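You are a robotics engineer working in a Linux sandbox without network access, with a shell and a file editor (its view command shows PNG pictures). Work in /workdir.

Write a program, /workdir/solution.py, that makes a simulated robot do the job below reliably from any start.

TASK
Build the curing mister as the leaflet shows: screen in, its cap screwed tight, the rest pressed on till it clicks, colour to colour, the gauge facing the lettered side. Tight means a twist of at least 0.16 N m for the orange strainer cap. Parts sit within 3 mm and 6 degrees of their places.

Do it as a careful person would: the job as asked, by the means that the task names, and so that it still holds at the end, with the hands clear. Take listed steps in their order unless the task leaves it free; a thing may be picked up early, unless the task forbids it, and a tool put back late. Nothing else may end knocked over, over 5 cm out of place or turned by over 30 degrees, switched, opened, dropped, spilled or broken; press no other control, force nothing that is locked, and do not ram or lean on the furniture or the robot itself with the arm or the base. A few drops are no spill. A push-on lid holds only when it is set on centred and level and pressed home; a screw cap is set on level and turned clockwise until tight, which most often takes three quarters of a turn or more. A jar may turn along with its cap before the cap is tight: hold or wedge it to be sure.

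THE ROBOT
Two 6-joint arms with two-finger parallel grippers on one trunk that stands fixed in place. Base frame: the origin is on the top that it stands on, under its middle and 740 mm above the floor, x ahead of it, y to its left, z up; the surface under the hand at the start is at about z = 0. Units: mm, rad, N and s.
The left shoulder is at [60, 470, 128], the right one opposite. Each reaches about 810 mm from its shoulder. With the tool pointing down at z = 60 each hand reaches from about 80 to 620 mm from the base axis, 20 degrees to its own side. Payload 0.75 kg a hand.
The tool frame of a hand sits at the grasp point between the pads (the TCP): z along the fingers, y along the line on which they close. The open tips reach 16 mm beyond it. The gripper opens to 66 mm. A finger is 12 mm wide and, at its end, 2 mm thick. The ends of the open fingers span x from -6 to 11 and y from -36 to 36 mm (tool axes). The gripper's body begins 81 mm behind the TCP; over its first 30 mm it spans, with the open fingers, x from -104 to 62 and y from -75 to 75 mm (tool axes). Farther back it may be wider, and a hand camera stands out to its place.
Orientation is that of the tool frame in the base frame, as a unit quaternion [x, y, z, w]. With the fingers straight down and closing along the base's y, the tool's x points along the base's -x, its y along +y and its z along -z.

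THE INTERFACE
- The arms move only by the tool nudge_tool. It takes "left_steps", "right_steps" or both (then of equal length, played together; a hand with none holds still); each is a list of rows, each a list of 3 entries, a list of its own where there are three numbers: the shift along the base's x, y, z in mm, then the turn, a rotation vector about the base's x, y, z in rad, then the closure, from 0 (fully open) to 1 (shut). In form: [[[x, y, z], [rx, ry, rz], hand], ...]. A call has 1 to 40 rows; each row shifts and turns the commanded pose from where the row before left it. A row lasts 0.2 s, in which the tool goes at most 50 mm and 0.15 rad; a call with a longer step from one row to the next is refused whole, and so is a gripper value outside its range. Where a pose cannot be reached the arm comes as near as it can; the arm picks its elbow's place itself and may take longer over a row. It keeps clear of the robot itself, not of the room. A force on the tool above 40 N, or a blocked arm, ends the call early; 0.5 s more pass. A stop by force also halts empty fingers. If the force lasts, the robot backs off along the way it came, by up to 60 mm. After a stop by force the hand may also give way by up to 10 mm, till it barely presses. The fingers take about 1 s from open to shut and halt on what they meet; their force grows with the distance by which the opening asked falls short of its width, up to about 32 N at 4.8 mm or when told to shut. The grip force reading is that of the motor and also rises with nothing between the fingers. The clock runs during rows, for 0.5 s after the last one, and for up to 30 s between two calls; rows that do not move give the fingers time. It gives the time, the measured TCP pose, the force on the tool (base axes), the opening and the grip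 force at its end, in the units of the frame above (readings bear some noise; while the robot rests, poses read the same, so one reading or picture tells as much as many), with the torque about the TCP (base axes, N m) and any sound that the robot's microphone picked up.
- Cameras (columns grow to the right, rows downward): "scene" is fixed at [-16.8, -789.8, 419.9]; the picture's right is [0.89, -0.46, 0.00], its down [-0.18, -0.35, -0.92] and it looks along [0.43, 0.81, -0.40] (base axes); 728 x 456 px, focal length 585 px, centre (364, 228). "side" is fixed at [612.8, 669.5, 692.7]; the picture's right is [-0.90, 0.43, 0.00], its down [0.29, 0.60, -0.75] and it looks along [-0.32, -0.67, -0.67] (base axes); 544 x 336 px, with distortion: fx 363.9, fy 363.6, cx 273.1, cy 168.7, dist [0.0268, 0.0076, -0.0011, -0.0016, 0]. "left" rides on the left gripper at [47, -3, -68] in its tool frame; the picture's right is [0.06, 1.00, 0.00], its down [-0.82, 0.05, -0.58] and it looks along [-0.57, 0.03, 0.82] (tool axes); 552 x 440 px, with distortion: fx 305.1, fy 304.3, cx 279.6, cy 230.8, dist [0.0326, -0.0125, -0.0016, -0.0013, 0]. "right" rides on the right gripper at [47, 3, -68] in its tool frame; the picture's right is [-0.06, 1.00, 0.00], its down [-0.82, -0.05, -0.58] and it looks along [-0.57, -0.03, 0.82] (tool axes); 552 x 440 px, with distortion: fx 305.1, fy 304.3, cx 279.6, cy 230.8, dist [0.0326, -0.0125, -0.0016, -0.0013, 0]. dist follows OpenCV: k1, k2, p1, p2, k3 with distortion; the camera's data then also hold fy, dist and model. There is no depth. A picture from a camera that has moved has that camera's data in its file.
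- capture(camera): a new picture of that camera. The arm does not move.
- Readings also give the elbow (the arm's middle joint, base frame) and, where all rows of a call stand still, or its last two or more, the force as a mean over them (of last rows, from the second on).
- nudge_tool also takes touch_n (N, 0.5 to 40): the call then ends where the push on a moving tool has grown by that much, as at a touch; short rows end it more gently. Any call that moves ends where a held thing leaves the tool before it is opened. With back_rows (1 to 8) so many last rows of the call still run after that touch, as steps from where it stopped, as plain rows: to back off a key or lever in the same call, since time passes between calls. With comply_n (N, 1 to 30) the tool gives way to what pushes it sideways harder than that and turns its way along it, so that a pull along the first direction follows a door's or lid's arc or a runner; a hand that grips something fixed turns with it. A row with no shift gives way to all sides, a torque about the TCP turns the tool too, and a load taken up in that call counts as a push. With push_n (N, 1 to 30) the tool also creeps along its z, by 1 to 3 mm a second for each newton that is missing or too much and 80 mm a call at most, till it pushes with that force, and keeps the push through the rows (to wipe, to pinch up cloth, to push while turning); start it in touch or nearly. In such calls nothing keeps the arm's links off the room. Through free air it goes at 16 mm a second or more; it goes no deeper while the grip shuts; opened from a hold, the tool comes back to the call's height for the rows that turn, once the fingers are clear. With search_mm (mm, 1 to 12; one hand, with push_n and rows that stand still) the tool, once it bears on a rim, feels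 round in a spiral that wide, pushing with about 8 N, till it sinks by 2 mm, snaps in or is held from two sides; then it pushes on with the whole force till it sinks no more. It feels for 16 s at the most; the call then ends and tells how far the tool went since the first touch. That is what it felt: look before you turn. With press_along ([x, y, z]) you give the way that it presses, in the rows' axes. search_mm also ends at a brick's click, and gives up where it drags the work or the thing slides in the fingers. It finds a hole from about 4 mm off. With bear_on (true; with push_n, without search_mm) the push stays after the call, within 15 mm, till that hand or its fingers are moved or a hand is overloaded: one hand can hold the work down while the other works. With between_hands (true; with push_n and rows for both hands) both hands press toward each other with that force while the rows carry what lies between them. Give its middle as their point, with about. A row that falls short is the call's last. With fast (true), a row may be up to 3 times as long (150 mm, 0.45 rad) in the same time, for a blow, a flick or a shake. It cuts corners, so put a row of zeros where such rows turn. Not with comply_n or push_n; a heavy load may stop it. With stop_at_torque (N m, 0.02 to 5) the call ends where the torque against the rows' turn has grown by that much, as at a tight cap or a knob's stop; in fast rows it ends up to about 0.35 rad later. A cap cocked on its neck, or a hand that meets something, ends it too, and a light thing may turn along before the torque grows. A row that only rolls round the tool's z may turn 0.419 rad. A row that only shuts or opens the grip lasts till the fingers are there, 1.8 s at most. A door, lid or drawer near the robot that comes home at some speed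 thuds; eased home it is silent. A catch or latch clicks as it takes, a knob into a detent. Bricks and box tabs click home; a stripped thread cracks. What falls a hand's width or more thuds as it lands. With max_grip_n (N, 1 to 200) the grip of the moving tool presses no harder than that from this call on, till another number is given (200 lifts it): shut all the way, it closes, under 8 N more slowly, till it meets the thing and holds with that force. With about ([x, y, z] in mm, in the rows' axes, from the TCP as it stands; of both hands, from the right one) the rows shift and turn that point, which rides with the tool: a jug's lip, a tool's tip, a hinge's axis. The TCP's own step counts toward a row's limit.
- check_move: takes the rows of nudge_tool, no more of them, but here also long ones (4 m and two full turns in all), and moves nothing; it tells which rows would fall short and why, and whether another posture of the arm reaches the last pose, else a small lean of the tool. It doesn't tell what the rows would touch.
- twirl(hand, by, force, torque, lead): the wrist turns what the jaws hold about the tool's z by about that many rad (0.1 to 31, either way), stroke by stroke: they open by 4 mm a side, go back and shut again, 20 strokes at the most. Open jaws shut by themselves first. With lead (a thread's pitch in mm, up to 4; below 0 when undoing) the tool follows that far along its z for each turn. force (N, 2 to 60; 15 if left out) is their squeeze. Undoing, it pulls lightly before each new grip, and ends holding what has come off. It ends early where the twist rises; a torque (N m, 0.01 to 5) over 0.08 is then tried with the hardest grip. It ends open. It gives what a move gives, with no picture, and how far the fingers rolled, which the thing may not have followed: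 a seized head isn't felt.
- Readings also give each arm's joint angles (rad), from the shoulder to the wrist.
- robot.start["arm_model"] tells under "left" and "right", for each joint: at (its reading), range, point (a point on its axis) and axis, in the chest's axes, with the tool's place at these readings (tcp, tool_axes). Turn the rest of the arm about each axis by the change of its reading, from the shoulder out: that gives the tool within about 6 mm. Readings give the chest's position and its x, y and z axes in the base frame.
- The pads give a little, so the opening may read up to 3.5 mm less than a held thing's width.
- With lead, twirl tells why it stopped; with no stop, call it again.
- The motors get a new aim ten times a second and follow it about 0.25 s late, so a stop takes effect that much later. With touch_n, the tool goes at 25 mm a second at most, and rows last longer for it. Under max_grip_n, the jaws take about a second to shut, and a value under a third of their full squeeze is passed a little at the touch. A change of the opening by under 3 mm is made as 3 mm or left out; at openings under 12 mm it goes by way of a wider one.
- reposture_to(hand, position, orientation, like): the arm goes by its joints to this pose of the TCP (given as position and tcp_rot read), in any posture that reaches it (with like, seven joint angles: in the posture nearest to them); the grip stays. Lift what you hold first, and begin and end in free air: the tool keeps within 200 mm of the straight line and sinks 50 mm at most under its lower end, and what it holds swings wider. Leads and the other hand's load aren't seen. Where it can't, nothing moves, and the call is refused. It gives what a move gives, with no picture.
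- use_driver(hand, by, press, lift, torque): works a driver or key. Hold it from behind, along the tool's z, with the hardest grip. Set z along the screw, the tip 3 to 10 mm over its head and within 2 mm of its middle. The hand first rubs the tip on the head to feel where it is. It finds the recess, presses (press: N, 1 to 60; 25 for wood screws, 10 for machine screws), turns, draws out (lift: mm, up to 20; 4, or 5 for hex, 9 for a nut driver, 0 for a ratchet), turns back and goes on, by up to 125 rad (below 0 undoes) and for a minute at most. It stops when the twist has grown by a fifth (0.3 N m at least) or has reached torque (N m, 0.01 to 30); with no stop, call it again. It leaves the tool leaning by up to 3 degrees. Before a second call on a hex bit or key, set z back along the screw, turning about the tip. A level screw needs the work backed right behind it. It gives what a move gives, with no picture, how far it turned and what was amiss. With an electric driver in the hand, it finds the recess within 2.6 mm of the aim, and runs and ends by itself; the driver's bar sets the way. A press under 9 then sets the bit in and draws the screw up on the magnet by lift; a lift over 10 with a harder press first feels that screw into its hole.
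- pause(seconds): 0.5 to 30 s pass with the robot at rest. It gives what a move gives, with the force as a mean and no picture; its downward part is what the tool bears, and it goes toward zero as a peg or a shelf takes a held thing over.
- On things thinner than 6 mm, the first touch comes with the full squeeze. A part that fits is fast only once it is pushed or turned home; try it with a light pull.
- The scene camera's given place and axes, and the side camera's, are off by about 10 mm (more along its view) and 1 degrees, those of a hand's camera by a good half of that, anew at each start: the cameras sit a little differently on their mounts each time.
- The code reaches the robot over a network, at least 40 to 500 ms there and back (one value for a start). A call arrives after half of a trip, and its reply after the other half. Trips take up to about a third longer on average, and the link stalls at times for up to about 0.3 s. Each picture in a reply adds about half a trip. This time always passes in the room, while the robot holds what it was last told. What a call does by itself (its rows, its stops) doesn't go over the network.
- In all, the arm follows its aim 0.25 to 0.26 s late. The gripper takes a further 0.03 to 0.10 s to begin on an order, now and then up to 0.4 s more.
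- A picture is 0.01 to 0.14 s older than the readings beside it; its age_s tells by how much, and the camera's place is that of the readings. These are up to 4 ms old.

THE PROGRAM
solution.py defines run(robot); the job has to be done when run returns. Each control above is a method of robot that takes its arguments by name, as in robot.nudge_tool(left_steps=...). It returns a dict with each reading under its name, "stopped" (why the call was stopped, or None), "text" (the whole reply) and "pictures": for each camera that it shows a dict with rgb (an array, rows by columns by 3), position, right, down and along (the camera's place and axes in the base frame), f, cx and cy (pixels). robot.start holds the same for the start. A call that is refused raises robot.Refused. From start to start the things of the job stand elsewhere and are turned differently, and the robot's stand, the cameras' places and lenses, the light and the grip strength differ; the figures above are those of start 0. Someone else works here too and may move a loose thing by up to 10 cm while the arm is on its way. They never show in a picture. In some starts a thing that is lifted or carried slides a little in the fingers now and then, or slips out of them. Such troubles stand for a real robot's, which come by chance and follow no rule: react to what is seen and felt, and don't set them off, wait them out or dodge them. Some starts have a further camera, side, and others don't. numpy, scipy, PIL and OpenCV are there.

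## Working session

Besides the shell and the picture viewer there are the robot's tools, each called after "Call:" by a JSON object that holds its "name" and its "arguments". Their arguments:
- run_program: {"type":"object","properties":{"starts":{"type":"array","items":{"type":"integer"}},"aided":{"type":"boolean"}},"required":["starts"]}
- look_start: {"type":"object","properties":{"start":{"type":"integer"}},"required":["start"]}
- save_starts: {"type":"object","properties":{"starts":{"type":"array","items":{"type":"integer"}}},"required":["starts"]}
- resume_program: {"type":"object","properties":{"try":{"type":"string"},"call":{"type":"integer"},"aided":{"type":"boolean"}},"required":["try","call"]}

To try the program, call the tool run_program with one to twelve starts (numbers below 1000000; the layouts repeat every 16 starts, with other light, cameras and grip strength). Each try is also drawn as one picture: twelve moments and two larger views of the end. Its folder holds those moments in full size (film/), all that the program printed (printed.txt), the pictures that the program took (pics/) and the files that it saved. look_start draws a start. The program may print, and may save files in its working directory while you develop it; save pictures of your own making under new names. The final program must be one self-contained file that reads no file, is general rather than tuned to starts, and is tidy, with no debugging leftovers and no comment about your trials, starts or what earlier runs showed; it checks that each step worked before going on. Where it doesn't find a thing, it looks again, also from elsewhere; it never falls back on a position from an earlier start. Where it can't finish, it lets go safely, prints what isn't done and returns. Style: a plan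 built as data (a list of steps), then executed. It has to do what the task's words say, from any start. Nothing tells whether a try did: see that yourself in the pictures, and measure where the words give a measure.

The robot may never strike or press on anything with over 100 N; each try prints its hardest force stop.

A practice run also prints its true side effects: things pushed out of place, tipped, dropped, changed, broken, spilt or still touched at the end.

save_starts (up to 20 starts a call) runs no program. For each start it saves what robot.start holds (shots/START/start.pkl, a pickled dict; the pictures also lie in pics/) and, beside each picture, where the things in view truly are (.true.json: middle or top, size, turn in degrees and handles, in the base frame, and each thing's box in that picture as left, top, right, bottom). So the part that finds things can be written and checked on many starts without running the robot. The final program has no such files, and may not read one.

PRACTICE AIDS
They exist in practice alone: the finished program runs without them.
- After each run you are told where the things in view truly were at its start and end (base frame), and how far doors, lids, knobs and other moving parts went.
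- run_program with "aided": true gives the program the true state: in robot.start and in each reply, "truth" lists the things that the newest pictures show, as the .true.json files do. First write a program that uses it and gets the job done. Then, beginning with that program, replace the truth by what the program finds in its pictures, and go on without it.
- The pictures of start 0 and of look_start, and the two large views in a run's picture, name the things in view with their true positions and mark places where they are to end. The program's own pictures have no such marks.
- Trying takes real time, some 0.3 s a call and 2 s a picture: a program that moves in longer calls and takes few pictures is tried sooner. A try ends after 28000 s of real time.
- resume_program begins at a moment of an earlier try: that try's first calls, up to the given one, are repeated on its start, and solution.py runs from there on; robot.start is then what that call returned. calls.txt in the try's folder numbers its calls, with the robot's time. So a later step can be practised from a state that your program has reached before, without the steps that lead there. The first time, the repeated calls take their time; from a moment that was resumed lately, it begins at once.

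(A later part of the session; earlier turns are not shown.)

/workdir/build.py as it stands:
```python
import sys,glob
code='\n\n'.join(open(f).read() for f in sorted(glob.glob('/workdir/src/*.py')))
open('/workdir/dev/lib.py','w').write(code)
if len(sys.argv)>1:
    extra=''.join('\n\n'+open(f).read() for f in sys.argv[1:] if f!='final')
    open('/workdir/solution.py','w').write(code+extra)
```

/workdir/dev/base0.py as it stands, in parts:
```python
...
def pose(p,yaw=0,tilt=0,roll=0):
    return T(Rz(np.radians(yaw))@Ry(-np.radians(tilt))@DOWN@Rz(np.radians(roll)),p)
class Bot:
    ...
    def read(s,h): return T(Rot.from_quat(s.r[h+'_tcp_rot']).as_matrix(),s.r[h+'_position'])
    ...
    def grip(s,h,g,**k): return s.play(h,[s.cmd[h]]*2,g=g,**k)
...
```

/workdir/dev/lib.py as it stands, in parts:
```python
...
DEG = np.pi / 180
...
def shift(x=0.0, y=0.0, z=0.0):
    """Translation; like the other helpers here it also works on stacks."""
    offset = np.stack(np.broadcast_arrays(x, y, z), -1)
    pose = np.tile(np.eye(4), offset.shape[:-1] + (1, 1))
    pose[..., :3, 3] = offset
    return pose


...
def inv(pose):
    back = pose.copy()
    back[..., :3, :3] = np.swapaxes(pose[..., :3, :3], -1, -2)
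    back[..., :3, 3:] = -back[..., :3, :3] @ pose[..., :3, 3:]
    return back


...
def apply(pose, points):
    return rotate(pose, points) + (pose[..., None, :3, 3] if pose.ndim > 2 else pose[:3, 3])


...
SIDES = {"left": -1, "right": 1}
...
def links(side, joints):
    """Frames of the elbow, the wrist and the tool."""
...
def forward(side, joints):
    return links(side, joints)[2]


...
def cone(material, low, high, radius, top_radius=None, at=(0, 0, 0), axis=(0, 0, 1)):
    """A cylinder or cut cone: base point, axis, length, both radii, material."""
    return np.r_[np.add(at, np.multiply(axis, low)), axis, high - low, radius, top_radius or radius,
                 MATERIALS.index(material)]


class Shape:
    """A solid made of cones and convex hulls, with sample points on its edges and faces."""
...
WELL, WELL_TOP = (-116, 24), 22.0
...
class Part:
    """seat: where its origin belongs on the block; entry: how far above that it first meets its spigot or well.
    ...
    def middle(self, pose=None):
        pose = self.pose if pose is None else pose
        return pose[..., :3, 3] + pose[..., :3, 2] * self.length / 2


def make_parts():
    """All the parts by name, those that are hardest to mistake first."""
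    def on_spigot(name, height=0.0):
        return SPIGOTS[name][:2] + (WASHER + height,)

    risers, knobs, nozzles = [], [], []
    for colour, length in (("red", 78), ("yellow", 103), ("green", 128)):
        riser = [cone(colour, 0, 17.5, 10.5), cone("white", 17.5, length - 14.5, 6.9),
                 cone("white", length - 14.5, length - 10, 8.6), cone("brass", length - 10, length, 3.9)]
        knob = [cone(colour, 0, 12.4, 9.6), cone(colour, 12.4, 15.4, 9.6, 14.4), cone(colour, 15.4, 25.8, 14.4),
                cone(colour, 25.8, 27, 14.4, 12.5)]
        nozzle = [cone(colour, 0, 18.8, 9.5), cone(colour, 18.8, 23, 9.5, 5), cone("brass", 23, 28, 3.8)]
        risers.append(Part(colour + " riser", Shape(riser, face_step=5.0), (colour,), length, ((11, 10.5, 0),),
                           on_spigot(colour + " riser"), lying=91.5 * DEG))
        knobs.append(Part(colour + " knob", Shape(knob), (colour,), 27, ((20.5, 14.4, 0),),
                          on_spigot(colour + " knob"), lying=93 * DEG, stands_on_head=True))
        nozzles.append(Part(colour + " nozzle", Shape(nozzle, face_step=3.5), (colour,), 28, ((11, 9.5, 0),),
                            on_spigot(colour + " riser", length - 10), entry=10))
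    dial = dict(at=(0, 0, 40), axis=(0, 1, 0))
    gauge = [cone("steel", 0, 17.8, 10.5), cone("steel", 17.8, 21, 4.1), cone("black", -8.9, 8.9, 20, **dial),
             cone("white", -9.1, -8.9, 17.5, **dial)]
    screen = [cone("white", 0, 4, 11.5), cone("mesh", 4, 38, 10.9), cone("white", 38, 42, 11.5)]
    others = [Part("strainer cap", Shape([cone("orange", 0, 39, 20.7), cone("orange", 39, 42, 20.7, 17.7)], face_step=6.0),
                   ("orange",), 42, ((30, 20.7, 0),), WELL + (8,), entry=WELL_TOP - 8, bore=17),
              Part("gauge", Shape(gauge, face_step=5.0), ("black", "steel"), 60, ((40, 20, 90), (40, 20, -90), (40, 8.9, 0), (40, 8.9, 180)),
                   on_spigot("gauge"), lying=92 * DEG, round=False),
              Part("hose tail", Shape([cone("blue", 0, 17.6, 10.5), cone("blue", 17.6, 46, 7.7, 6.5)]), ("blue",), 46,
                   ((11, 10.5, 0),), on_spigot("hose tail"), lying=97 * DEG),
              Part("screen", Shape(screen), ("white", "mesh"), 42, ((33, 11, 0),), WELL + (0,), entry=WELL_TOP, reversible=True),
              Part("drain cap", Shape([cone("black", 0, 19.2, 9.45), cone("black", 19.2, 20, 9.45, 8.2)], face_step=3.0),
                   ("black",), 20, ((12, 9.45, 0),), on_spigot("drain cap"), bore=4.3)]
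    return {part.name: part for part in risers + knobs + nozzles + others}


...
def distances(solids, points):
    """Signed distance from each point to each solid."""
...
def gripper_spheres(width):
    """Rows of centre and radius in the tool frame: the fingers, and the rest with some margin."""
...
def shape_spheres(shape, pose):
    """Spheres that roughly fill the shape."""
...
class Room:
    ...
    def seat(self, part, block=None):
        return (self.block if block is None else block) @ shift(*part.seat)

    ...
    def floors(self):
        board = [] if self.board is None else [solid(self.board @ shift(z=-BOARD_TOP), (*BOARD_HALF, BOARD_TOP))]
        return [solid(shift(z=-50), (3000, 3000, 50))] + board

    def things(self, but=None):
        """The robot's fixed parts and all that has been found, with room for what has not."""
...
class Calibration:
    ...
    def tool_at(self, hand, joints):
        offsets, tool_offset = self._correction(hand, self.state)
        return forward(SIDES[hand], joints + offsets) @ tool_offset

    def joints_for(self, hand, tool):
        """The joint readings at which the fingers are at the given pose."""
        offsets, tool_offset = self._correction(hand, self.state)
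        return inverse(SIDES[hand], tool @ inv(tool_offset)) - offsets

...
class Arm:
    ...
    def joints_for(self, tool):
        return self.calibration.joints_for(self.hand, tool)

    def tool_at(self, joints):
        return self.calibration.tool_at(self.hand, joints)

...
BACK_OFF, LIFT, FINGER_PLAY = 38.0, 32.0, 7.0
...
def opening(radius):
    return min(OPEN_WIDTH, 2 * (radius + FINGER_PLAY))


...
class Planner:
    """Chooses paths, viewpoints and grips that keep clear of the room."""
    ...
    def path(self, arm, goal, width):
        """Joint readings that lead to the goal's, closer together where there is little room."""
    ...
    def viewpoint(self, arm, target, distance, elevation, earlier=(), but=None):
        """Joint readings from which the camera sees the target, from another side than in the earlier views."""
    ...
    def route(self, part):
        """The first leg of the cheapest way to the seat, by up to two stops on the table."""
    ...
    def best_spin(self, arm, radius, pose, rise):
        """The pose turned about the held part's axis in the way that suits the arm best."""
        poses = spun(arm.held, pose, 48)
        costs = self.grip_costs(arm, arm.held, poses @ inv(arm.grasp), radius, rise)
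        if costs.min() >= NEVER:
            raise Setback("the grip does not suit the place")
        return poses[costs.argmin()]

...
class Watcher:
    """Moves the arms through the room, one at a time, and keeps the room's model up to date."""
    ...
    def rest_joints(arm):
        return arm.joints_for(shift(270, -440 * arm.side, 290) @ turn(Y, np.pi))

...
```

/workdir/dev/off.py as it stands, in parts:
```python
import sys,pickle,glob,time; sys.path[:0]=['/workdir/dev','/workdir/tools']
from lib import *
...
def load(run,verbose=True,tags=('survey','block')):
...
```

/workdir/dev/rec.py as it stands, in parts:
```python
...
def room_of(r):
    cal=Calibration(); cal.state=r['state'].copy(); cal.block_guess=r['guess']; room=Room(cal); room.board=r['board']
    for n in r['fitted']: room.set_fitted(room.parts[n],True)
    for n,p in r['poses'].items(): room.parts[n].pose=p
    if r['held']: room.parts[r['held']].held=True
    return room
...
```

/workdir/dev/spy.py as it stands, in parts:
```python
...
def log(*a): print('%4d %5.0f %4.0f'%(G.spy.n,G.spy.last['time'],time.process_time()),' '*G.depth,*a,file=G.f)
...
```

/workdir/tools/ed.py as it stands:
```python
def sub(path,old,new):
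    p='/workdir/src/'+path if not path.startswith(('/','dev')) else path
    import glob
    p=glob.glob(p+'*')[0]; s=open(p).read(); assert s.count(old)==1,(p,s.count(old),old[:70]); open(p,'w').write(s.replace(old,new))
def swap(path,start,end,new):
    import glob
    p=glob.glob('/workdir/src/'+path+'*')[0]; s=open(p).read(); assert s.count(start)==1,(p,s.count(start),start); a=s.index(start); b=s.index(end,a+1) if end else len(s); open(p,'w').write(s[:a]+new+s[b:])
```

View /workdir/view/m.png

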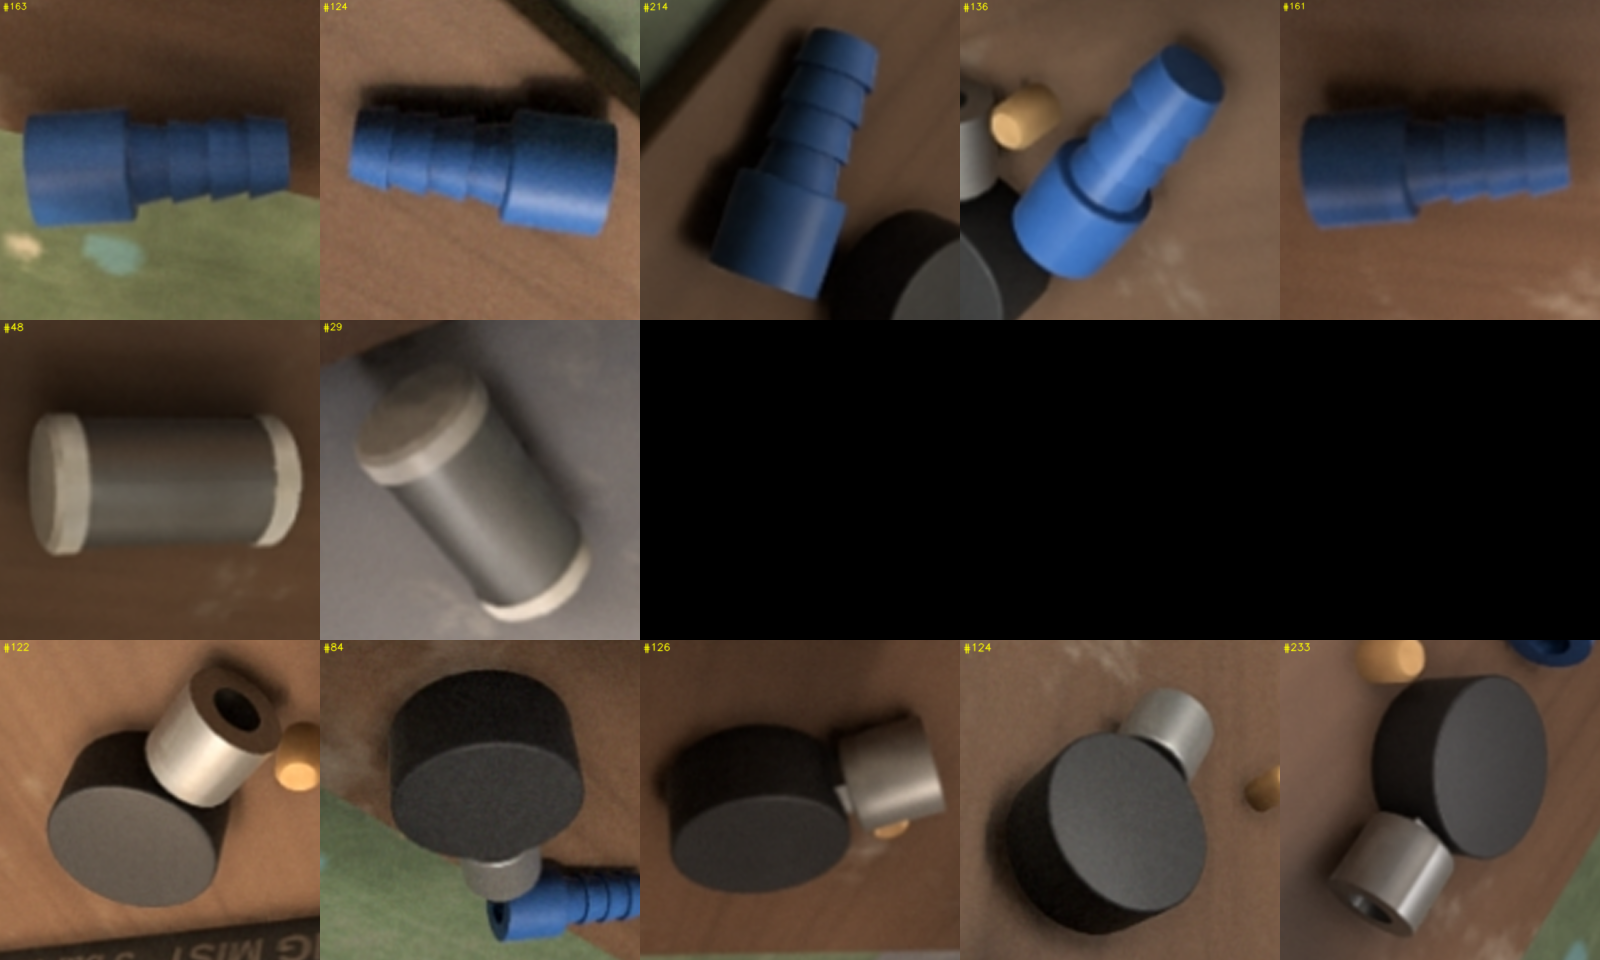

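```bash
cd /workdir && cat > /tmp/e.py <<'E'
import sys; sys.path.insert(0,'/workdir/tools')
from ed import *
swap('25','    risers, knobs, nozzles = [], [], []',None,'''    risers, knobs, nozzles = [], [], []
    for colour, length in (("red", 78), ("yellow", 103), ("green", 128)):
        riser = [cone(colour, 0, 17.4, 10.45), cone(colour, 17.4, 18.2, 10.45, 9.6), cone("white", 18.2, length - 14, 6.95),
                 cone("white", length - 14, length - 9.8, 8.8), cone("brass", length - 9.8, length - 0.5, 3.9)]
        knob = [cone(colour, 0, 13.4, 8.9), cone(colour, 13.4, 15.3, 8.9, 14.2), cone(colour, 15.3, 25.9, 14.2),
                cone(colour, 25.9, 26.9, 14.2, 13.2)]
        nozzle = [cone(colour, 0, 19.2, 9.5), cone(colour, 19.2, 23, 9.5, 5), cone("brass", 23, 28, 4.45, 3.6)]
        risers.append(Part(colour + " riser", Shape(riser, face_step=5.0), (colour,), length, ((12, 10.5, 0),),
                           on_spigot(colour + " riser"), lying=91.3 * DEG))
        knobs.append(Part(colour + " knob", Shape(knob), (colour,), 27, ((20.5, 14.2, 0),),
                          on_spigot(colour + " knob"), lying=93 * DEG, stands_on_head=True))
        nozzles.append(Part(colour + " nozzle", Shape(nozzle, face_step=3.5), (colour,), 28, ((11, 9.5, 0),),
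                            on_spigot(colour + " riser", length - 10), entry=10))
    dial = dict(at=(0, 0, 40), axis=(0, 1, 0))
    gauge = [cone("steel", 0, 17.3, 10.45), cone("steel", 17.3, 21, 4.2), cone("black", -8.8, 9.7, 19.85, **dial),
             cone("white", -9.9, -8.8, 17.5, **dial)]
    tail = [cone("blue", 0, 17.5, 10.45), cone("blue", 17.5, 25, 8.5, 6.4)] + [cone("blue", z, z + 7, 7.6, 6.4) for z in (25, 32, 39)]
    screen = [cone("white", 0, 3.9, 11.3), cone("mesh", 3.9, 38.1, 10.85), cone("white", 38.1, 42, 11.3)]
    others = [Part("strainer cap", Shape([cone("orange", 0, 38.9, 20.7), cone("orange", 38.9, 41.5, 20.7, 17.7)], face_step=6.0),
                   ("orange",), 42, ((30, 20.7, 0),), WELL + (8,), entry=WELL_TOP - 8, bore=17),
              Part("gauge", Shape(gauge, face_step=5.0), ("black", "steel"), 60, ((40, 20, 90), (40, 20, -90), (40, 9.3, 0), (40, 9.3, 180)),
                   on_spigot("gauge"), lying=92 * DEG, round=False),
              Part("hose tail", Shape(tail), ("blue",), 46, ((12.5, 10.5, 0),), on_spigot("hose tail"), lying=96 * DEG),
              Part("screen", Shape(screen), ("white", "mesh"), 42, ((33, 11, 0),), WELL + (0,), entry=WELL_TOP, reversible=True),
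              Part("drain cap", Shape([cone("black", 0, 18.5, 9.47), cone("black", 18.5, 19.9, 9.47, 8.4)], face_step=3.0),
                   ("black",), 20, ((12, 9.45, 0),), on_spigot("drain cap"), bore=4.3)]
    return {part.name: part for part in risers + knobs + nozzles + others}
''')
E
python3 /tmp/e.py && python3 build.py && cat > dev/t_path.py <<'E'
import sys,re; sys.path.insert(0,'/workdir/dev')
from rec import *
def allrec(run):
    with open(f'/workdir/runs/{run}/rec.pkl','rb') as f:
        while 1:
            try: yield pickle.load(f)
            except EOFError: break
class FakeArm(Arm):
    def __init__(s,hand,cal): s.hand,s.side,s.calibration,s.held,s.grasp,s.radius,s.w=hand,SIDES[hand],cal,None,None,None,66.; s.q=Watcher.rest_joints(s)
    joints=property(lambda s:s.q); width=property(lambda s:s.w); reading=property(lambda s:forward(s.side,s.q))
def state_at(run,call):
    last=None; q={}; mount={}; after=None
    for r in allrec(run):
        if r['call']>call:
            if 'n' in r: after=r; break
            continue
        if 'n' in r: last=r; mount[r['hand']]=r['mount']
        else: q[r['move']]=r['q']
    room=room_of(last); arms=[FakeArm(h,room.calibration) for h in SIDES]
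    if abs(room.board[1,3]-50)>20: room.board=shift(room.board[0,3],50,12)
    for a in arms:
        a.q=q[a.hand]; a.mount=mount[a.hand]
        if last['hand']==a.hand:
            a.w=last['width']
            if last['held']: a.held,a.grasp,a.radius=room.parts[last['held']],last['grasp'],min((g[1] for g in room.parts[last['held']].grips),key=lambda r:abs(2*r-a.w))
    return room,arms,Planner(room,arms),last
def who(pl,a,q,width,loaded):
    room=pl.room; sp=np.vstack(gripper_spheres(width)+((shape_spheres(a.held.shape,a.grasp),) if loaded else ())); e,w,_=links(a.side,q)
    c=np.vstack([apply(a.tool_at(q),sp[:,:3]),np.linspace(e[:3,3],w[:3,3],6)[2:]]); r=np.r_[sp[:,3],[42]*4]; S=np.array(room.floors()+room.things())
    d=distances(S,c)-r[:,None]; i,j=np.unravel_index(d.argmin(),d.shape); M=np.eye(4); M[:3]=S[j,:12].reshape(3,4)
    return '%.0f sph %s at %s vs #%d %s %s'%(d.min(),sp[i].round() if i<len(sp) else 'arm',c[i].round(),j,inv(M)[:3,3].round(),S[j,12:].round())
if __name__=='__main__':
  for run in sorted(r.split('/')[-1] for a in sys.argv[1:] for r in glob.glob('/workdir/runs/'+a+'*')):
    L=open(f'/workdir/runs/{run}/log.txt').read().split('\n'); part=None
    for l in L:
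        m=re.search(r'(?:press_on|drop_in|screw_on) (.*)',l)
        if m and 'SETBACK' not in l: part=m.group(1)
        m=re.search(r'set_down \[(.*)\]',l)
        if m: spot=np.array(m.group(1).split(),float)
        m=re.search(r'SETBACK in (\w+) no clear way',l)
        if not m: continue
        room,arms,pl,last=state_at(run,int(l.split()[0])); p=room.parts[part]; a=arms[last['hand']=='right']; how=m.group(1)
        try:
            if how=='lower_onto':
                spin=inv(room.seat(p))@pl.best_spin(a,a.radius,room.seat(p),p.entry+LIFT); goal=a.joints_for(room.seat(p)@shift(z=p.entry+LIFT)@spin@inv(a.grasp))
            elif how=='pick':
                leg=pl.route(p); a=leg.arm; a.w=opening(leg.radius); goal=a.joints_for(p.pose@leg.grip@shift(z=-BACK_OFF))
            elif how=='set_down': goal=a.joints_for(shift(z=LIFT)@pl.best_spin(a,a.radius,shift(*spot),LIFT)@inv(a.grasp))
            else: goal=pl.viewpoint(a,p.middle(),140,55)
        except Setback as e: print(run,how,part,e); continue
        t=time.time()
        try: n=len(pl.path(a,goal,a.w))
        except Setback: n='FAIL'
        print(run,how,part,a.hand,n,'%.1fs'%(time.time()-t),a.q,goal); ld=a.held is not None
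        print('   from',who(pl,a,a.q,a.w,ld)); print('   to  ',who(pl,a,goal,a.w,ld))
E
python3 dev/t_path.py 018
```

```text
018_start32 set_down gauge the grip does not suit the place
018_start33 pick green riser right 6 0.0s [ 0.27  0.34  1.38  0.36  1.51 -2.64] [ 0.39  0.76  1.06  0.3   1.9  -2.63]
   from 47 sph [-3. 20. 12.  2.] at [ 465. -294.  143.] vs #46 [ 424. -313.  111.] [0. 0. 5. 4.]
   to   16 sph [-2. 19. 16.  1.] at [ 437. -263.   55.] vs #49 [ 423. -243.   79.] [ 0.  0. 48.  7.]
018_start34 lower_onto green knob right FAIL 0.9s [ 0.52  0.22  1.95  0.3   1.47 -2.62] [ 1.45  0.76  0.92 -0.62  1.29  1.37]
   from 31 sph [11. -0. 22.  9.] at [ 274. -279.   52.] vs #1 [351.  48.   0.] [165. 420.  12.   0.]
   to   8 sph [ -8. -64. -85.  19.] at [214.  23. 188.] vs #56 [249.  33. 179.] [ 0.  0.  2. 10.]
018_start36 lower_onto screen left FAIL 1.0s [ 1.89  0.15  2.44 -1.    1.24  2.57] [ 1.15  0.61  1.12 -0.26  0.89 -2.69]
   from 25 sph [-10.   0.  29.  11.] at [173. 220.  42.] vs #1 [355.  60.   0.] [165. 420.  12.   0.]
   to   32 sph [-10.   0.  29.  11.] at [352. -90. 101.] vs #16 [352. -90.  48.] [ 0.  0. 11. 16.]
018_start37 lower_onto strainer cap left FAIL 0.5s [ 1.94 -0.    2.58 -0.81  1.3   2.64] [ 1.21  0.28  1.66 -0.29  0.69 -2.5 ]
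   from 6 sph arm at [ 16. 355. 327.] vs #5 [ 60. 470.   0.] [  0.   0. 330.  75.]
   to   4 sph [-7.  0. 25. 21.] at [283. -16. 103.] vs #36 [283. -16.  77.] [ 0.  0.  2. 11.]
018_start37 pick green riser right 37 0.4s [ 0.14  0.56  1.11  0.47  1.98 -0.97] [ 0.97  0.58  1.61 -0.76  1.52  2.37]
   from 45 sph [ 7. 19. 16.  1.] at [ 430. -329.  158.] vs #48 [ 414. -326.  109.] [0. 0. 5. 4.]
   to   16 sph [  8. -24.   0.   5.] at [ 372. -231.   48.] vs #70 [ 372. -219.   21.] [ 0.  0.  2. 10.]
018_start38 lower_onto red riser right FAIL 1.0s [ 1.85  0.32  2.15 -0.94  1.31  2.48] [0.85 0.71 1.04 0.57 1.5  1.32]
   from 31 sph [ 3. -0. 10. 10.] at [ 139. -163.   42.] vs #0 [  0.   0. -50.] [3000. 3000.   50.    0.]
   to   28 sph [ 1. -0. 14. 10.] at [311.  -4.  89.] vs #22 [311.  -4.  45.] [0. 0. 5. 5.]
018_start38 lower_onto red riser right FAIL 1.0s [ 1.94  0.2   2.35 -0.95  1.27  2.55] [0.85 0.7  1.04 0.58 1.49 1.32]
   from 33 sph [ 2.  0. 11. 10.] at [ 131. -205.   44.] vs #0 [  0.   0. -50.] [3000. 3000.   50.    0.]
   to   28 sph [-0.  0. 15. 10.] at [311.  -3.  89.] vs #22 [311.  -3.  45.] [0. 0. 5. 5.]
018_start38 inspect red knob right FAIL 0.4s [ 1.24  0.76  0.81 -0.05  1.62  2.44] [ 1.29 -0.05  2.24 -0.13  1.16  1.9 ]
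   from 24 sph [  2. -23.  16.   1.] at [218.  31.  91.] vs #72 [240.  36.  66.] [ 0.  0.  0. 14.]
   to   30 sph [ -2. -23.  16.   1.] at [ 137. -264.   53.] vs #68 [ 150. -266.   10.] [ 0.  0.  0. 14.]
018_start38 inspect red knob right FAIL 0.4s [ 1.24  0.76  0.81 -0.05  1.62  2.44] [ 1.16 -0.01  2.2  -0.    1.2   1.89]
   from 24 sph [  2. -23.  16.   1.] at [218.  31.  91.] vs #72 [240.  36.  66.] [ 0.  0.  0. 14.]
   to   29 sph [ -2. -23.  16.   1.] at [ 143. -261.   53.] vs #68 [ 150. -266.   10.] [ 0.  0.  0. 14.]
018_start38 inspect red knob right FAIL 0.4s [ 1.24  0.76  0.81 -0.05  1.62  2.44] [ 1.07 -0.02  2.19  0.06  1.18  2.37]
   from 24 sph [  2. -23.  16.   1.] at [218.  31.  91.] vs #72 [240.  36.  66.] [ 0.  0.  0. 14.]
   to   32 sph [ 7. 23. 16.  1.] at [ 189. -229.   46.] vs #1 [348.  50.   0.] [165. 420.  12.   0.]
018_start38 inspect red knob right FAIL 0.4s [ 1.24  0.76  0.81 -0.05  1.62  2.44] [ 1.09 -0.03  2.21  0.04  1.15  2.42]
   from 24 sph [  2. -23.  16.   1.] at [218.  31.  91.] vs #72 [240.  36.  66.] [ 0.  0.  0. 14.]
   to   30 sph [ -2. -23.  16.   1.] at [ 146. -249.   51.] vs #67 [ 156. -266.   10.] [ 0.  0.  5. 14.]
018_start39 pick green riser right FAIL 0.8s [-0.06  0.49  1.57  1.08  1.66  1.63] [ 0.86  0.72  1.22 -0.54  1.78  2.34]
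   from 39 sph [ -4. -22.   7.   3.] at [ 451. -312.  149.] vs #48 [ 424. -312.  109.] [0. 0. 5. 4.]
   to   19 sph [ -2. -19.  16.   1.] at [ 402. -225.   51.] vs #51 [ 423. -242.   78.] [ 0.  0. 48.  7.]
```

```bash
cd /workdir && for s in 32 36 39; do grep -B3 -A6 "block is not where" runs/018_start$s/log.txt | cut -c1-150; done; grep -B6 -A2 "not to be seen" runs/018_start39/log.txt | cut -c1-150; grep -h "turn_cap\|grip_cap\|stroke>" runs/018_start3[24-9]/log.txt | cut -c17-140
```

```text
  73   174   19   lower_onto 
  75   181   19    find_in_hand> #30 sup 0.83 n 121 change [ 0.  -0.2  0.1  0.2  0.2 -0. ] y -0.1 w 20.5 err [-2.2  4.1 -2.1] tilt 0/1
  75   181   19    take_in> #30 False sup 0.72 n 267 chi 63 moved [ 0.5 -0.1  2.1  0.3]
  75   181   19    SETBACK in lower_onto the block is not where it was
  75   181   19  recover 
  77   184   19   find_block 
  89   214   21    take_in> #36 True sup 0.94 n 431 chi 2 moved [ 0.1 -0.5  0.   0. ]
  91   217   21    take_in> #37 True sup 0.97 n 332 chi 3 moved [-0.4  0.2 -0.9 -0.1]
  91   217   21   put_aside 
  91   217   21    set_down [145.95 192.96   0.  ]
 498   929   33   lower_onto 
 500   936   33    find_in_hand> #90 sup 0.75 n 92 change [ 0.4 -0.1 -0.6  0.4  0.9 -0.6] y -0.3 w 17.7 err [ 2.8 -3.9 -0.2] tilt 1/1
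 500   936   33    take_in> #90 False sup 0.78 n 41 chi 1 moved [ 0.  -2.7  1.6  0.2]
 500   936   33    SETBACK in lower_onto the block is not where it was
 500   936   33  recover 
 502   938   33   find_block 
 515   982   37    take_in> #96 True sup 0.88 n 618 chi 4 moved [0.3 0.5 1.4 0. ]
 517   990   37    take_in> #97 True sup 0.89 n 441 chi 9 moved [ 0.2 -0.3  0.2  0.1]
 517   990   37   put_aside 
 517   990   37    set_down [219.71 -71.99  12.  ]
 419   829   32   lower_onto 
 421   836   32    find_in_hand> #77 sup 0.79 n 92 change [ 0.2 -0.1 -0.3  0.2  1.1 -0.3] y -0.1 w 18.0 err [9.8 1.2 0.5] tilt 1/2
 421   836   32    take_in> #77 False sup 0.81 n 47 chi 3 moved [ 0.1 -1.1  1.3 -0.3]
 421   836   32    SETBACK in lower_onto the block is not where it was
 421   836   32  recover 
 423   838   32   find_block 
 437   871   36    SETBACK in find_block the block is not to be seen
 437   871   36  recover 
 439   874   36   find_block 
 447   895   38    take_in> #88 True sup 0.94 n 877 chi 2 moved [-0.3  0.7  0.8  0. ]
--
 548  1119   46   lower_onto 
 550  1123   46    find_in_hand> #112 sup 0.83 n 96 change [ 0.2 -0.   0.1  0.2  1.8 -0.2] y 0.1 w 17.6 err [10.5  3.   0.2] tilt 2/2
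 550  1123   46    take_in> #112 False sup 0.81 n 42 chi 9 moved [-0.5  0.5  1.   0.1]
 550  1123   46    SETBACK in lower_onto the block is not where it was
 550  1123   46  recover 
 552  1125   46   find_block 
 558  1138   48    take_in> #115 True sup 0.60 n 771 chi 51 moved [-0.1 -1.6 -4.3 -0. ]
 560  1145   48    take_in> #116 True sup 0.89 n 420 chi 44 moved [-1.1 -1.8  1.6  0.2]
 560  1145   48   put_aside 
 560  1145   48    set_down [424.23 -99.15  12.  ]
 419   829   32   lower_onto 
 421   836   32    find_in_hand> #77 sup 0.79 n 92 change [ 0.2 -0.1 -0.3  0.2  1.1 -0.3] y -0.1 w 18.0 err [9.8 1.2 0.5] tilt 1/2
 421   836   32    take_in> #77 False sup 0.81 n 47 chi 3 moved [ 0.1 -1.1  1.3 -0.3]
 421   836   32    SETBACK in lower_onto the block is not where it was
 421   836   32  recover 
 423   838   32   find_block 
 437   871   36    SETBACK in find_block the block is not to be seen
 437   871   36  recover 
 439   874   36   find_block 
  stroke> left 185 deg lean 0
  grip_cap> h 5.1 w 40.6 TRUE off [-1. -0.  6.] tilt 0 yaw 98 blk [371.0, 174.0] -179.0
  turn_cap> [ 9.  3.  6. 13.  8.  7.  8.  7.  8.  8. 12.  9.  0.] w 40.3
  grip_cap> h 3.8 w 40.3 TRUE off [-1. -0.  5.] tilt 0 yaw -85 blk [371.0, 174.0] -179.0
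  turn_cap> [10.  6.  2.  1.  3.  3.  4.  4.  8.  7.  6.  5.  0.] w 40.3
  grip_cap> h 2.9 w 40.3 TRUE off [-1. -0.  4.] tilt 0 yaw 95 blk [367.0, 176.0] -179.0
  turn_cap> [ 6.  6.  9.  1.  7.  2. 11. 12. 15.  7.  9. 12.  0.] w 40.3
  grip_cap> h 1.8 w 40.3 TRUE off [-0. -0.  3.] tilt 0 yaw -84 blk [365.0, 177.0] -179.0
  turn_cap> [ 6. 10.  9.  8. 11. 13. 12.  9. 15.  9.  5.  7.  0.] w 40.3
  grip_cap> h 1.0 w 40.3 TRUE off [-0. -0.  2.] tilt 0 yaw 96 blk [365.0, 177.0] -179.0
  turn_cap> [ 7. 13.  7.  8.  8.  8.  9. 10.  7. 10. 10. 13.  0.] w 40.3
  grip_cap> h 0.1 w 40.3 TRUE off [-1. -0.  1.] tilt 0 yaw -84 blk [364.0, 178.0] -179.0
  turn_cap> [10.  9. 14. 10.  8. 15. 10. 13. 12. 14. nan nan nan] w 40.3
  grip_cap> h -0.5 w 40.9 TRUE off [-0. -0.  0.] tilt 0 yaw 100 blk [364.0, 178.0] -179.0
  turn_cap> [nan nan nan nan nan nan nan nan nan nan nan nan nan] w 40.3
  stroke> left 125 deg lean 24
  grip_cap> h 6.0 w 40.6 TRUE off [-0.  1.  6.] tilt 0 yaw 64 blk [371.0, 68.0] -179.0
  turn_cap> [25. 19. 14.  8. 13. 21. 18. 24.  0.] w 40.6
  grip_cap> h 5.3 w 40.6 TRUE off [-0. -0.  5.] tilt 0 yaw -58 blk [371.0, 68.0] -179.0
  turn_cap> [23. 19. 15.  9. 10. 18. 24. 33.  0.] w 40.3
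  grip_cap> h 4.6 w 40.3 TRUE off [-0. -0.  5.] tilt 0 yaw -180 blk [371.0, 68.0] -179.0
  turn_cap> [24. 23. 11.  5. 10. 19. 21. 27.  0.] w 40.3
  grip_cap> h 4.1 w 40.9 TRUE off [-0. -0.  4.] tilt 0 yaw 60 blk [371.0, 68.0] -179.0
  turn_cap> [25. 20. 10.  4. 12. 23. 28. 26.  0.] w 40.9
  grip_cap> h 3.2 w 40.3 TRUE off [-0.  1.  3.] tilt 0 yaw -59 blk [371.0, 68.0] -179.0
  turn_cap> [23. 18. 17.  2. 12. 15. 25. 24.  0.] w 40.3
  grip_cap> h 2.8 w 40.3 TRUE off [-2. -0.  3.] tilt 0 yaw -180 blk [371.0, 69.0] -178.0
  turn_cap> [25. 20.  9.  2. 16. 19. 25. 33.  0.] w 40.3
  grip_cap> h 1.9 w 40.9 TRUE off [-2. -0.  2.] tilt 0 yaw 60 blk [371.0, 70.0] -178.0
  turn_cap> [22.  8. 10.  2. 12. 24. 24. 31.  0.] w 40.9
  grip_cap> h 1.2 w 40.3 TRUE off [-1.  1.  1.] tilt 0 yaw -60 blk [370.0, 71.0] -178.0
  turn_cap> [19. 15. 10.  8. 12. 16. 20. 24.  0.] w 40.3
  grip_cap> h 0.7 w 40.3 TRUE off [-1.  1.  1.] tilt 0 yaw -180 blk [370.0, 71.0] -178.0
  turn_cap> [23. 24. 11.  4. 10. 18. 29. 46.  0.] w 40.6
  grip_cap> h -0.1 w 40.9 TRUE off [-1.  1.  0.] tilt 0 yaw 62 blk [370.0, 71.0] -178.0
  turn_cap> [39. 23. nan nan nan nan nan nan nan] w 41.2
  grip_cap> h -0.9 w 41.2 TRUE off [-0. -0.  0.] tilt 0 yaw 50 blk [369.0, 73.0] -177.0
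  turn_cap> [nan nan nan nan nan nan nan nan nan] w 40.9
  stroke> left 185 deg lean 12
  grip_cap> h 5.4 w 41.2 TRUE off [-1. -0.  6.] tilt 0 yaw -125 blk [323.0, 78.0] -172.0
  turn_cap> [12. 10. 10.  7.  2. -1.  7. 15. 18. 21. 17. 24.  0.] w 41.2
  grip_cap> h 4.7 w 41.2 TRUE off [-1. -0.  5.] tilt 0 yaw 52 blk [322.0, 79.0] -171.0
  turn_cap> [11. 10.  3.  5.  2.  3. 10. 16. 11. 16. 17. 22.  0.] w 40.9
  grip_cap> h 4.1 w 40.9 TRUE off [-1. -0.  4.] tilt 0 yaw -129 blk [322.0, 81.0] -171.0
  turn_cap> [14. 10.  1.  3.  7. -1. 15. 15.  9. 16. 21. 20.  0.] w 40.3
  grip_cap> h 3.3 w 40.3 TRUE off [-1.  1.  3.] tilt 0 yaw 47 blk [321.0, 82.0] -171.0
  turn_cap> [12.  9. 12.  9.  4.  3. 11. 11. 14. 15. 17. 15.  0.] w 40.3
  grip_cap> h 2.3 w 40.3 TRUE off [-1. -1.  2.] tilt 0 yaw -135 blk [321.0, 82.0] -170.0
  turn_cap> [ 7.  5.  3.  8.  3.  2. 10. 15. 14. 14. 14. 13.  0.] w 40.3
  grip_cap> h 1.2 w 40.3 TRUE off [-1.  0.  1.] tilt 0 yaw 45 blk [320.0, 85.0] -170.0
  turn_cap> [14. 11.  9. 10.  3. -1.  8. 11.  8. nan nan nan nan] w 40.3
  grip_cap> h -1.3 w 41.5 TRUE off [-0. -1.  0.] tilt 0 yaw -117 blk [319.0, 86.0] -169.0
  turn_cap> [nan nan nan nan nan nan nan nan nan nan nan nan nan] w 40.3
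  stroke> right 185 deg lean 0
  grip_cap> h 5.2 w 41.2 TRUE off [0. 2. 6.] tilt 0 yaw 67 blk [376.0, 28.0] 89.0
  turn_cap> [ 5.  7.  5. 10.  7.  9.  5.  9. 10.  4.  7.  7.  0.] w 40.2
  grip_cap> h 4.1 w 40.2 TRUE off [0. 2. 5.] tilt 0 yaw -105 blk [376.0, 28.0] 89.0
  turn_cap> [10.  9.  6.  6.  7. -1.  2. -0. 14. 15. 16. 14.  0.] w 40.2
  grip_cap> h 3.2 w 40.2 TRUE off [0. 1. 4.] tilt 0 yaw 75 blk [377.0, 29.0] 89.0
  turn_cap> [12.  5.  6.  4.  9.  9. 14.  2.  6. 16. 11. 11.  0.] w 40.2
  grip_cap> h 2.2 w 40.2 TRUE off [0. 1. 3.] tilt 0 yaw -105 blk [377.0, 29.0] 89.0
  turn_cap> [ 5. 10. 11.  7.  9.  5.  5.  9.  9. 16. 15. 12.  0.] w 40.2
  grip_cap> h 1.1 w 40.2 TRUE off [0. 2. 2.] tilt 0 yaw 75 blk [376.0, 29.0] 89.0
  turn_cap> [10.  6.  9. 11. 11.  4.  8.  6.  7.  9. 12.  7.  0.] w 40.2
  grip_cap> h 0.6 w 40.2 TRUE off [1. 0. 1.] tilt 0 yaw -104 blk [375.0, 29.0] 88.0
  turn_cap> [13.  5.  7.  7.  7.  5. 11.  8. 10.  1. nan nan nan] w 40.2
  grip_cap> h -0.4 w 40.5 TRUE off [-1.  1.  0.] tilt 0 yaw 77 blk [374.0, 29.0] 88.0
  turn_cap> [nan nan nan nan nan nan nan nan nan nan nan nan nan] w 41.2
  stroke> right 185 deg lean 0
  grip_cap> h 5.3 w 41.4 TRUE off [-0.  0.  6.] tilt 0 yaw -141 blk [375.0, 57.0] 50.0
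  turn_cap> [15. 12. 12.  7. 10. -0.  5.  9. 17. 11.  5. 10.  0.] w 41.4
  grip_cap> h 4.5 w 41.4 TRUE off [-0.  0.  5.] tilt 0 yaw 39 blk [375.0, 57.0] 50.0
  turn_cap> [14. 15. 15.  9.  9.  5.  4.  9.  3. 12. 11. 12.  0.] w 41.3
  grip_cap> h 3.2 w 41.3 TRUE off [-0.  0.  4.] tilt 0 yaw -135 blk [375.0, 57.0] 50.0
  turn_cap> [10. 15. 13.  6.  6. 10.  7.  6. 15. 14. 16. 11.  0.] w 41.3
  grip_cap> h 1.9 w 41.0 TRUE off [-0.  0.  3.] tilt 0 yaw 48 blk [376.0, 57.0] 50.0
  turn_cap> [14. 14. 12. 10.  5.  2.  2.  7.  9. 10. 12.  9.  0.] w 40.2
  grip_cap> h 0.6 w 40.3 TRUE off [1. 0. 2.] tilt 0 yaw -126 blk [375.0, 57.0] 50.0
  turn_cap> [16. 11.  9.  6.  6.  9.  5. 14. 17.  6. 18. 18.  0.] w 40.3
  grip_cap> h -0.3 w 40.3 TRUE off [1. 0. 1.] tilt 0 yaw 55 blk [375.0, 56.0] 50.0
  turn_cap> [13. 10.  6.  6.  9.  7.  8. 10. 12. 15. 21. 32.  0.] w 40.2
  grip_cap> h -1.5 w 40.2 TRUE off [1. 0. 0.] tilt 0 yaw -124 blk [375.0, 55.0] 50.0
  turn_cap> [nan nan nan nan nan nan nan nan nan nan nan nan nan] w 40.3
  grip_cap> h -1.1 w 41.4 TRUE off [1. 0. 0.] tilt 0 yaw -136 blk [375.0, 56.0] 50.0
  turn_cap> [nan nan nan nan nan nan nan nan nan nan nan nan nan] w 40.3
  stroke> left 140 deg lean 12
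  grip_cap> h 6.1 w 41.5 TRUE off [-1. -1.  7.] tilt 0 yaw -125 blk [322.0, 23.0] -162.0
  turn_cap> [14.  9.  3.  1.  9. 10. 17.  6. 24.  0.] w 41.5
  grip_cap> h 4.9 w 40.8 TRUE off [-1. -1.  5.] tilt 0 yaw 100 blk [322.0, 24.0] -162.0
  turn_cap> [12.  9.  9.  3.  7. 11. 14. 17. 18.  0.] w 40.2
  grip_cap> h 4.3 w 41.4 TRUE off [-1. -0.  5.] tilt 0 yaw -30 blk [322.0, 24.0] -162.0
  turn_cap> [10.  7.  6. -1. 10. 11. 12. 15. 17.  0.] w 41.4
  grip_cap> h 3.8 w 41.0 TRUE off [-1. -0.  4.] tilt 0 yaw -163 blk [322.0, 24.0] -162.0
  turn_cap> [ 6. 11.  6.  5.  9. 14. 14. 13.  6.  0.] w 41.0
  grip_cap> h 2.8 w 41.4 TRUE off [-1. -0.  3.] tilt 0 yaw 63 blk [322.0, 24.0] -162.0
  turn_cap> [10.  9.  8.  2.  9. 11. 12. 16. 15.  0.] w 41.4
  grip_cap> h 2.7 w 40.6 TRUE off [-2. -0.  2.] tilt 0 yaw -71 blk [322.0, 25.0] -162.0
  turn_cap> [15. 10.  9.  4. 12.  2. 18. 16. 20.  0.] w 40.4
  grip_cap> h 2.3 w 41.4 TRUE off [-1. -1.  2.] tilt 0 yaw 150 blk [322.0, 25.0] -161.0
  turn_cap> [10.  7.  8.  8.  1. 10.  8. 15. 17.  0.] w 41.4
  grip_cap> h 1.1 w 40.3 TRUE off [-0. -0.  1.] tilt 0 yaw 16 blk [321.0, 26.0] -161.0
  turn_cap> [10.  8.  4. -2. 10. 17. 14. 18. 30.  0.] w 40.3
  grip_cap> h -0.0 w 41.4 TRUE off [-1. -0.  0.] tilt 0 yaw -119 blk [320.0, 28.0] -160.0
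  turn_cap> [nan nan nan nan nan nan nan nan nan nan] w 40.3
  grip_cap> h 0.0 w 40.4 TRUE off [-1. -1.  0.] tilt 0 yaw -133 blk [320.0, 29.0] -160.0
  turn_cap> [31. 15. nan nan nan nan nan nan nan nan] w 40.8
  stroke> left 185 deg lean 0
  grip_cap> h 5.7 w 40.3 TRUE off [ 2. -0.  6.] tilt 0 yaw 39 blk [341.0, 100.0] -16.0
  turn_cap> [ 9.  5.  3.  8.  6. 10. 11.  7.  4.  8.  0.  5.  0.] w 40.3
  grip_cap> h 4.5 w 40.3 TRUE off [ 1. -0.  5.] tilt 0 yaw -140 blk [341.0, 99.0] -16.0
  turn_cap> [ 7.  6.  7. 10. 13. 11.  9. 12. 10.  8. 11.  8.  0.] w 40.3
  grip_cap> h 4.2 w 40.3 TRUE off [ 1. -0.  4.] tilt 0 yaw 41 blk [341.0, 99.0] -16.0
  turn_cap> [ 7.  4.  8.  8.  7.  8. 10.  9.  9. 10.  4.  9.  0.] w 40.3
  grip_cap> h 2.6 w 40.3 TRUE off [ 1. -0.  3.] tilt 0 yaw -140 blk [341.0, 99.0] -16.0
  turn_cap> [ 3. 17. 17.  9.  9. 12.  6. -1. 13.  7.  5.  5.  0.] w 40.3
  grip_cap> h 1.4 w 40.3 TRUE off [ 1. -0.  2.] tilt 0 yaw 41 blk [341.0, 99.0] -16.0
  turn_cap> [13.  8. 10.  9.  3.  6.  5. 12.  9.  5. 15. 11.  0.] w 40.3
  grip_cap> h 0.9 w 40.3 TRUE off [ 1. -0.  1.] tilt 0 yaw -139 blk [341.0, 99.0] -16.0
  turn_cap> [18.  5. 10. 14. 13.  5.  9.  8. 10. 16.  6. 25.  0.] w 40.3
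  grip_cap> h -0.2 w 40.3 TRUE off [1. 1. 0.] tilt 0 yaw 41 blk [341.0, 99.0] -16.0
  turn_cap> [nan nan nan nan nan nan nan nan nan nan nan nan nan] w 40.3
  grip_cap> h 0.7 w 41.4 TRUE off [ 1. -0.  0.] tilt 0 yaw 29 blk [341.0, 100.0] -16.0
  turn_cap> [nan nan nan nan nan nan nan nan nan nan nan nan nan] w 40.3
```

```bash
cd /workdir && ls && wc -l src/* && cat build.py && cat tools/ed.py
```

```text
build.py
dev
pics
runs
shots
solution.py
src
start0
tools
view
   135 src/10_geometry.py
   182 src/20_shapes.py
    95 src/25_parts.py
    34 src/30_colours.py
   228 src/35_vision.py
   137 src/38_room.py
   214 src/40_search.py
    71 src/45_calibration.py
   184 src/50_arm.py
   238 src/60_planning.py
   175 src/70_watching.py
   296 src/80_building.py
    51 src/90_plan.py
  2040 total
import sys,glob
code='\n\n'.join(open(f).read() for f in sorted(glob.glob('/workdir/src/*.py')))
open('/workdir/dev/lib.py','w').write(code)
if len(sys.argv)>1:
    extra=''.join('\n\n'+open(f).read() for f in sys.argv[1:] if f!='final')
    open('/workdir/solution.py','w').write(code+extra)
def sub(path,old,new):
    p='/workdir/src/'+path if not path.startswith(('/','dev')) else path
    import glob
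    p=glob.glob(p+'*')[0]; s=open(p).read(); assert s.count(old)==1,(p,s.count(old),old[:70]); open(p,'w').write(s.replace(old,new))
def swap(path,start,end,new):
    import glob
    p=glob.glob('/workdir/src/'+path+'*')[0]; s=open(p).read(); assert s.count(start)==1,(p,s.count(start),start); a=s.index(start); b=s.index(end,a+1) if end else len(s); open(p,'w').write(s[:a]+new+s[b:])
```

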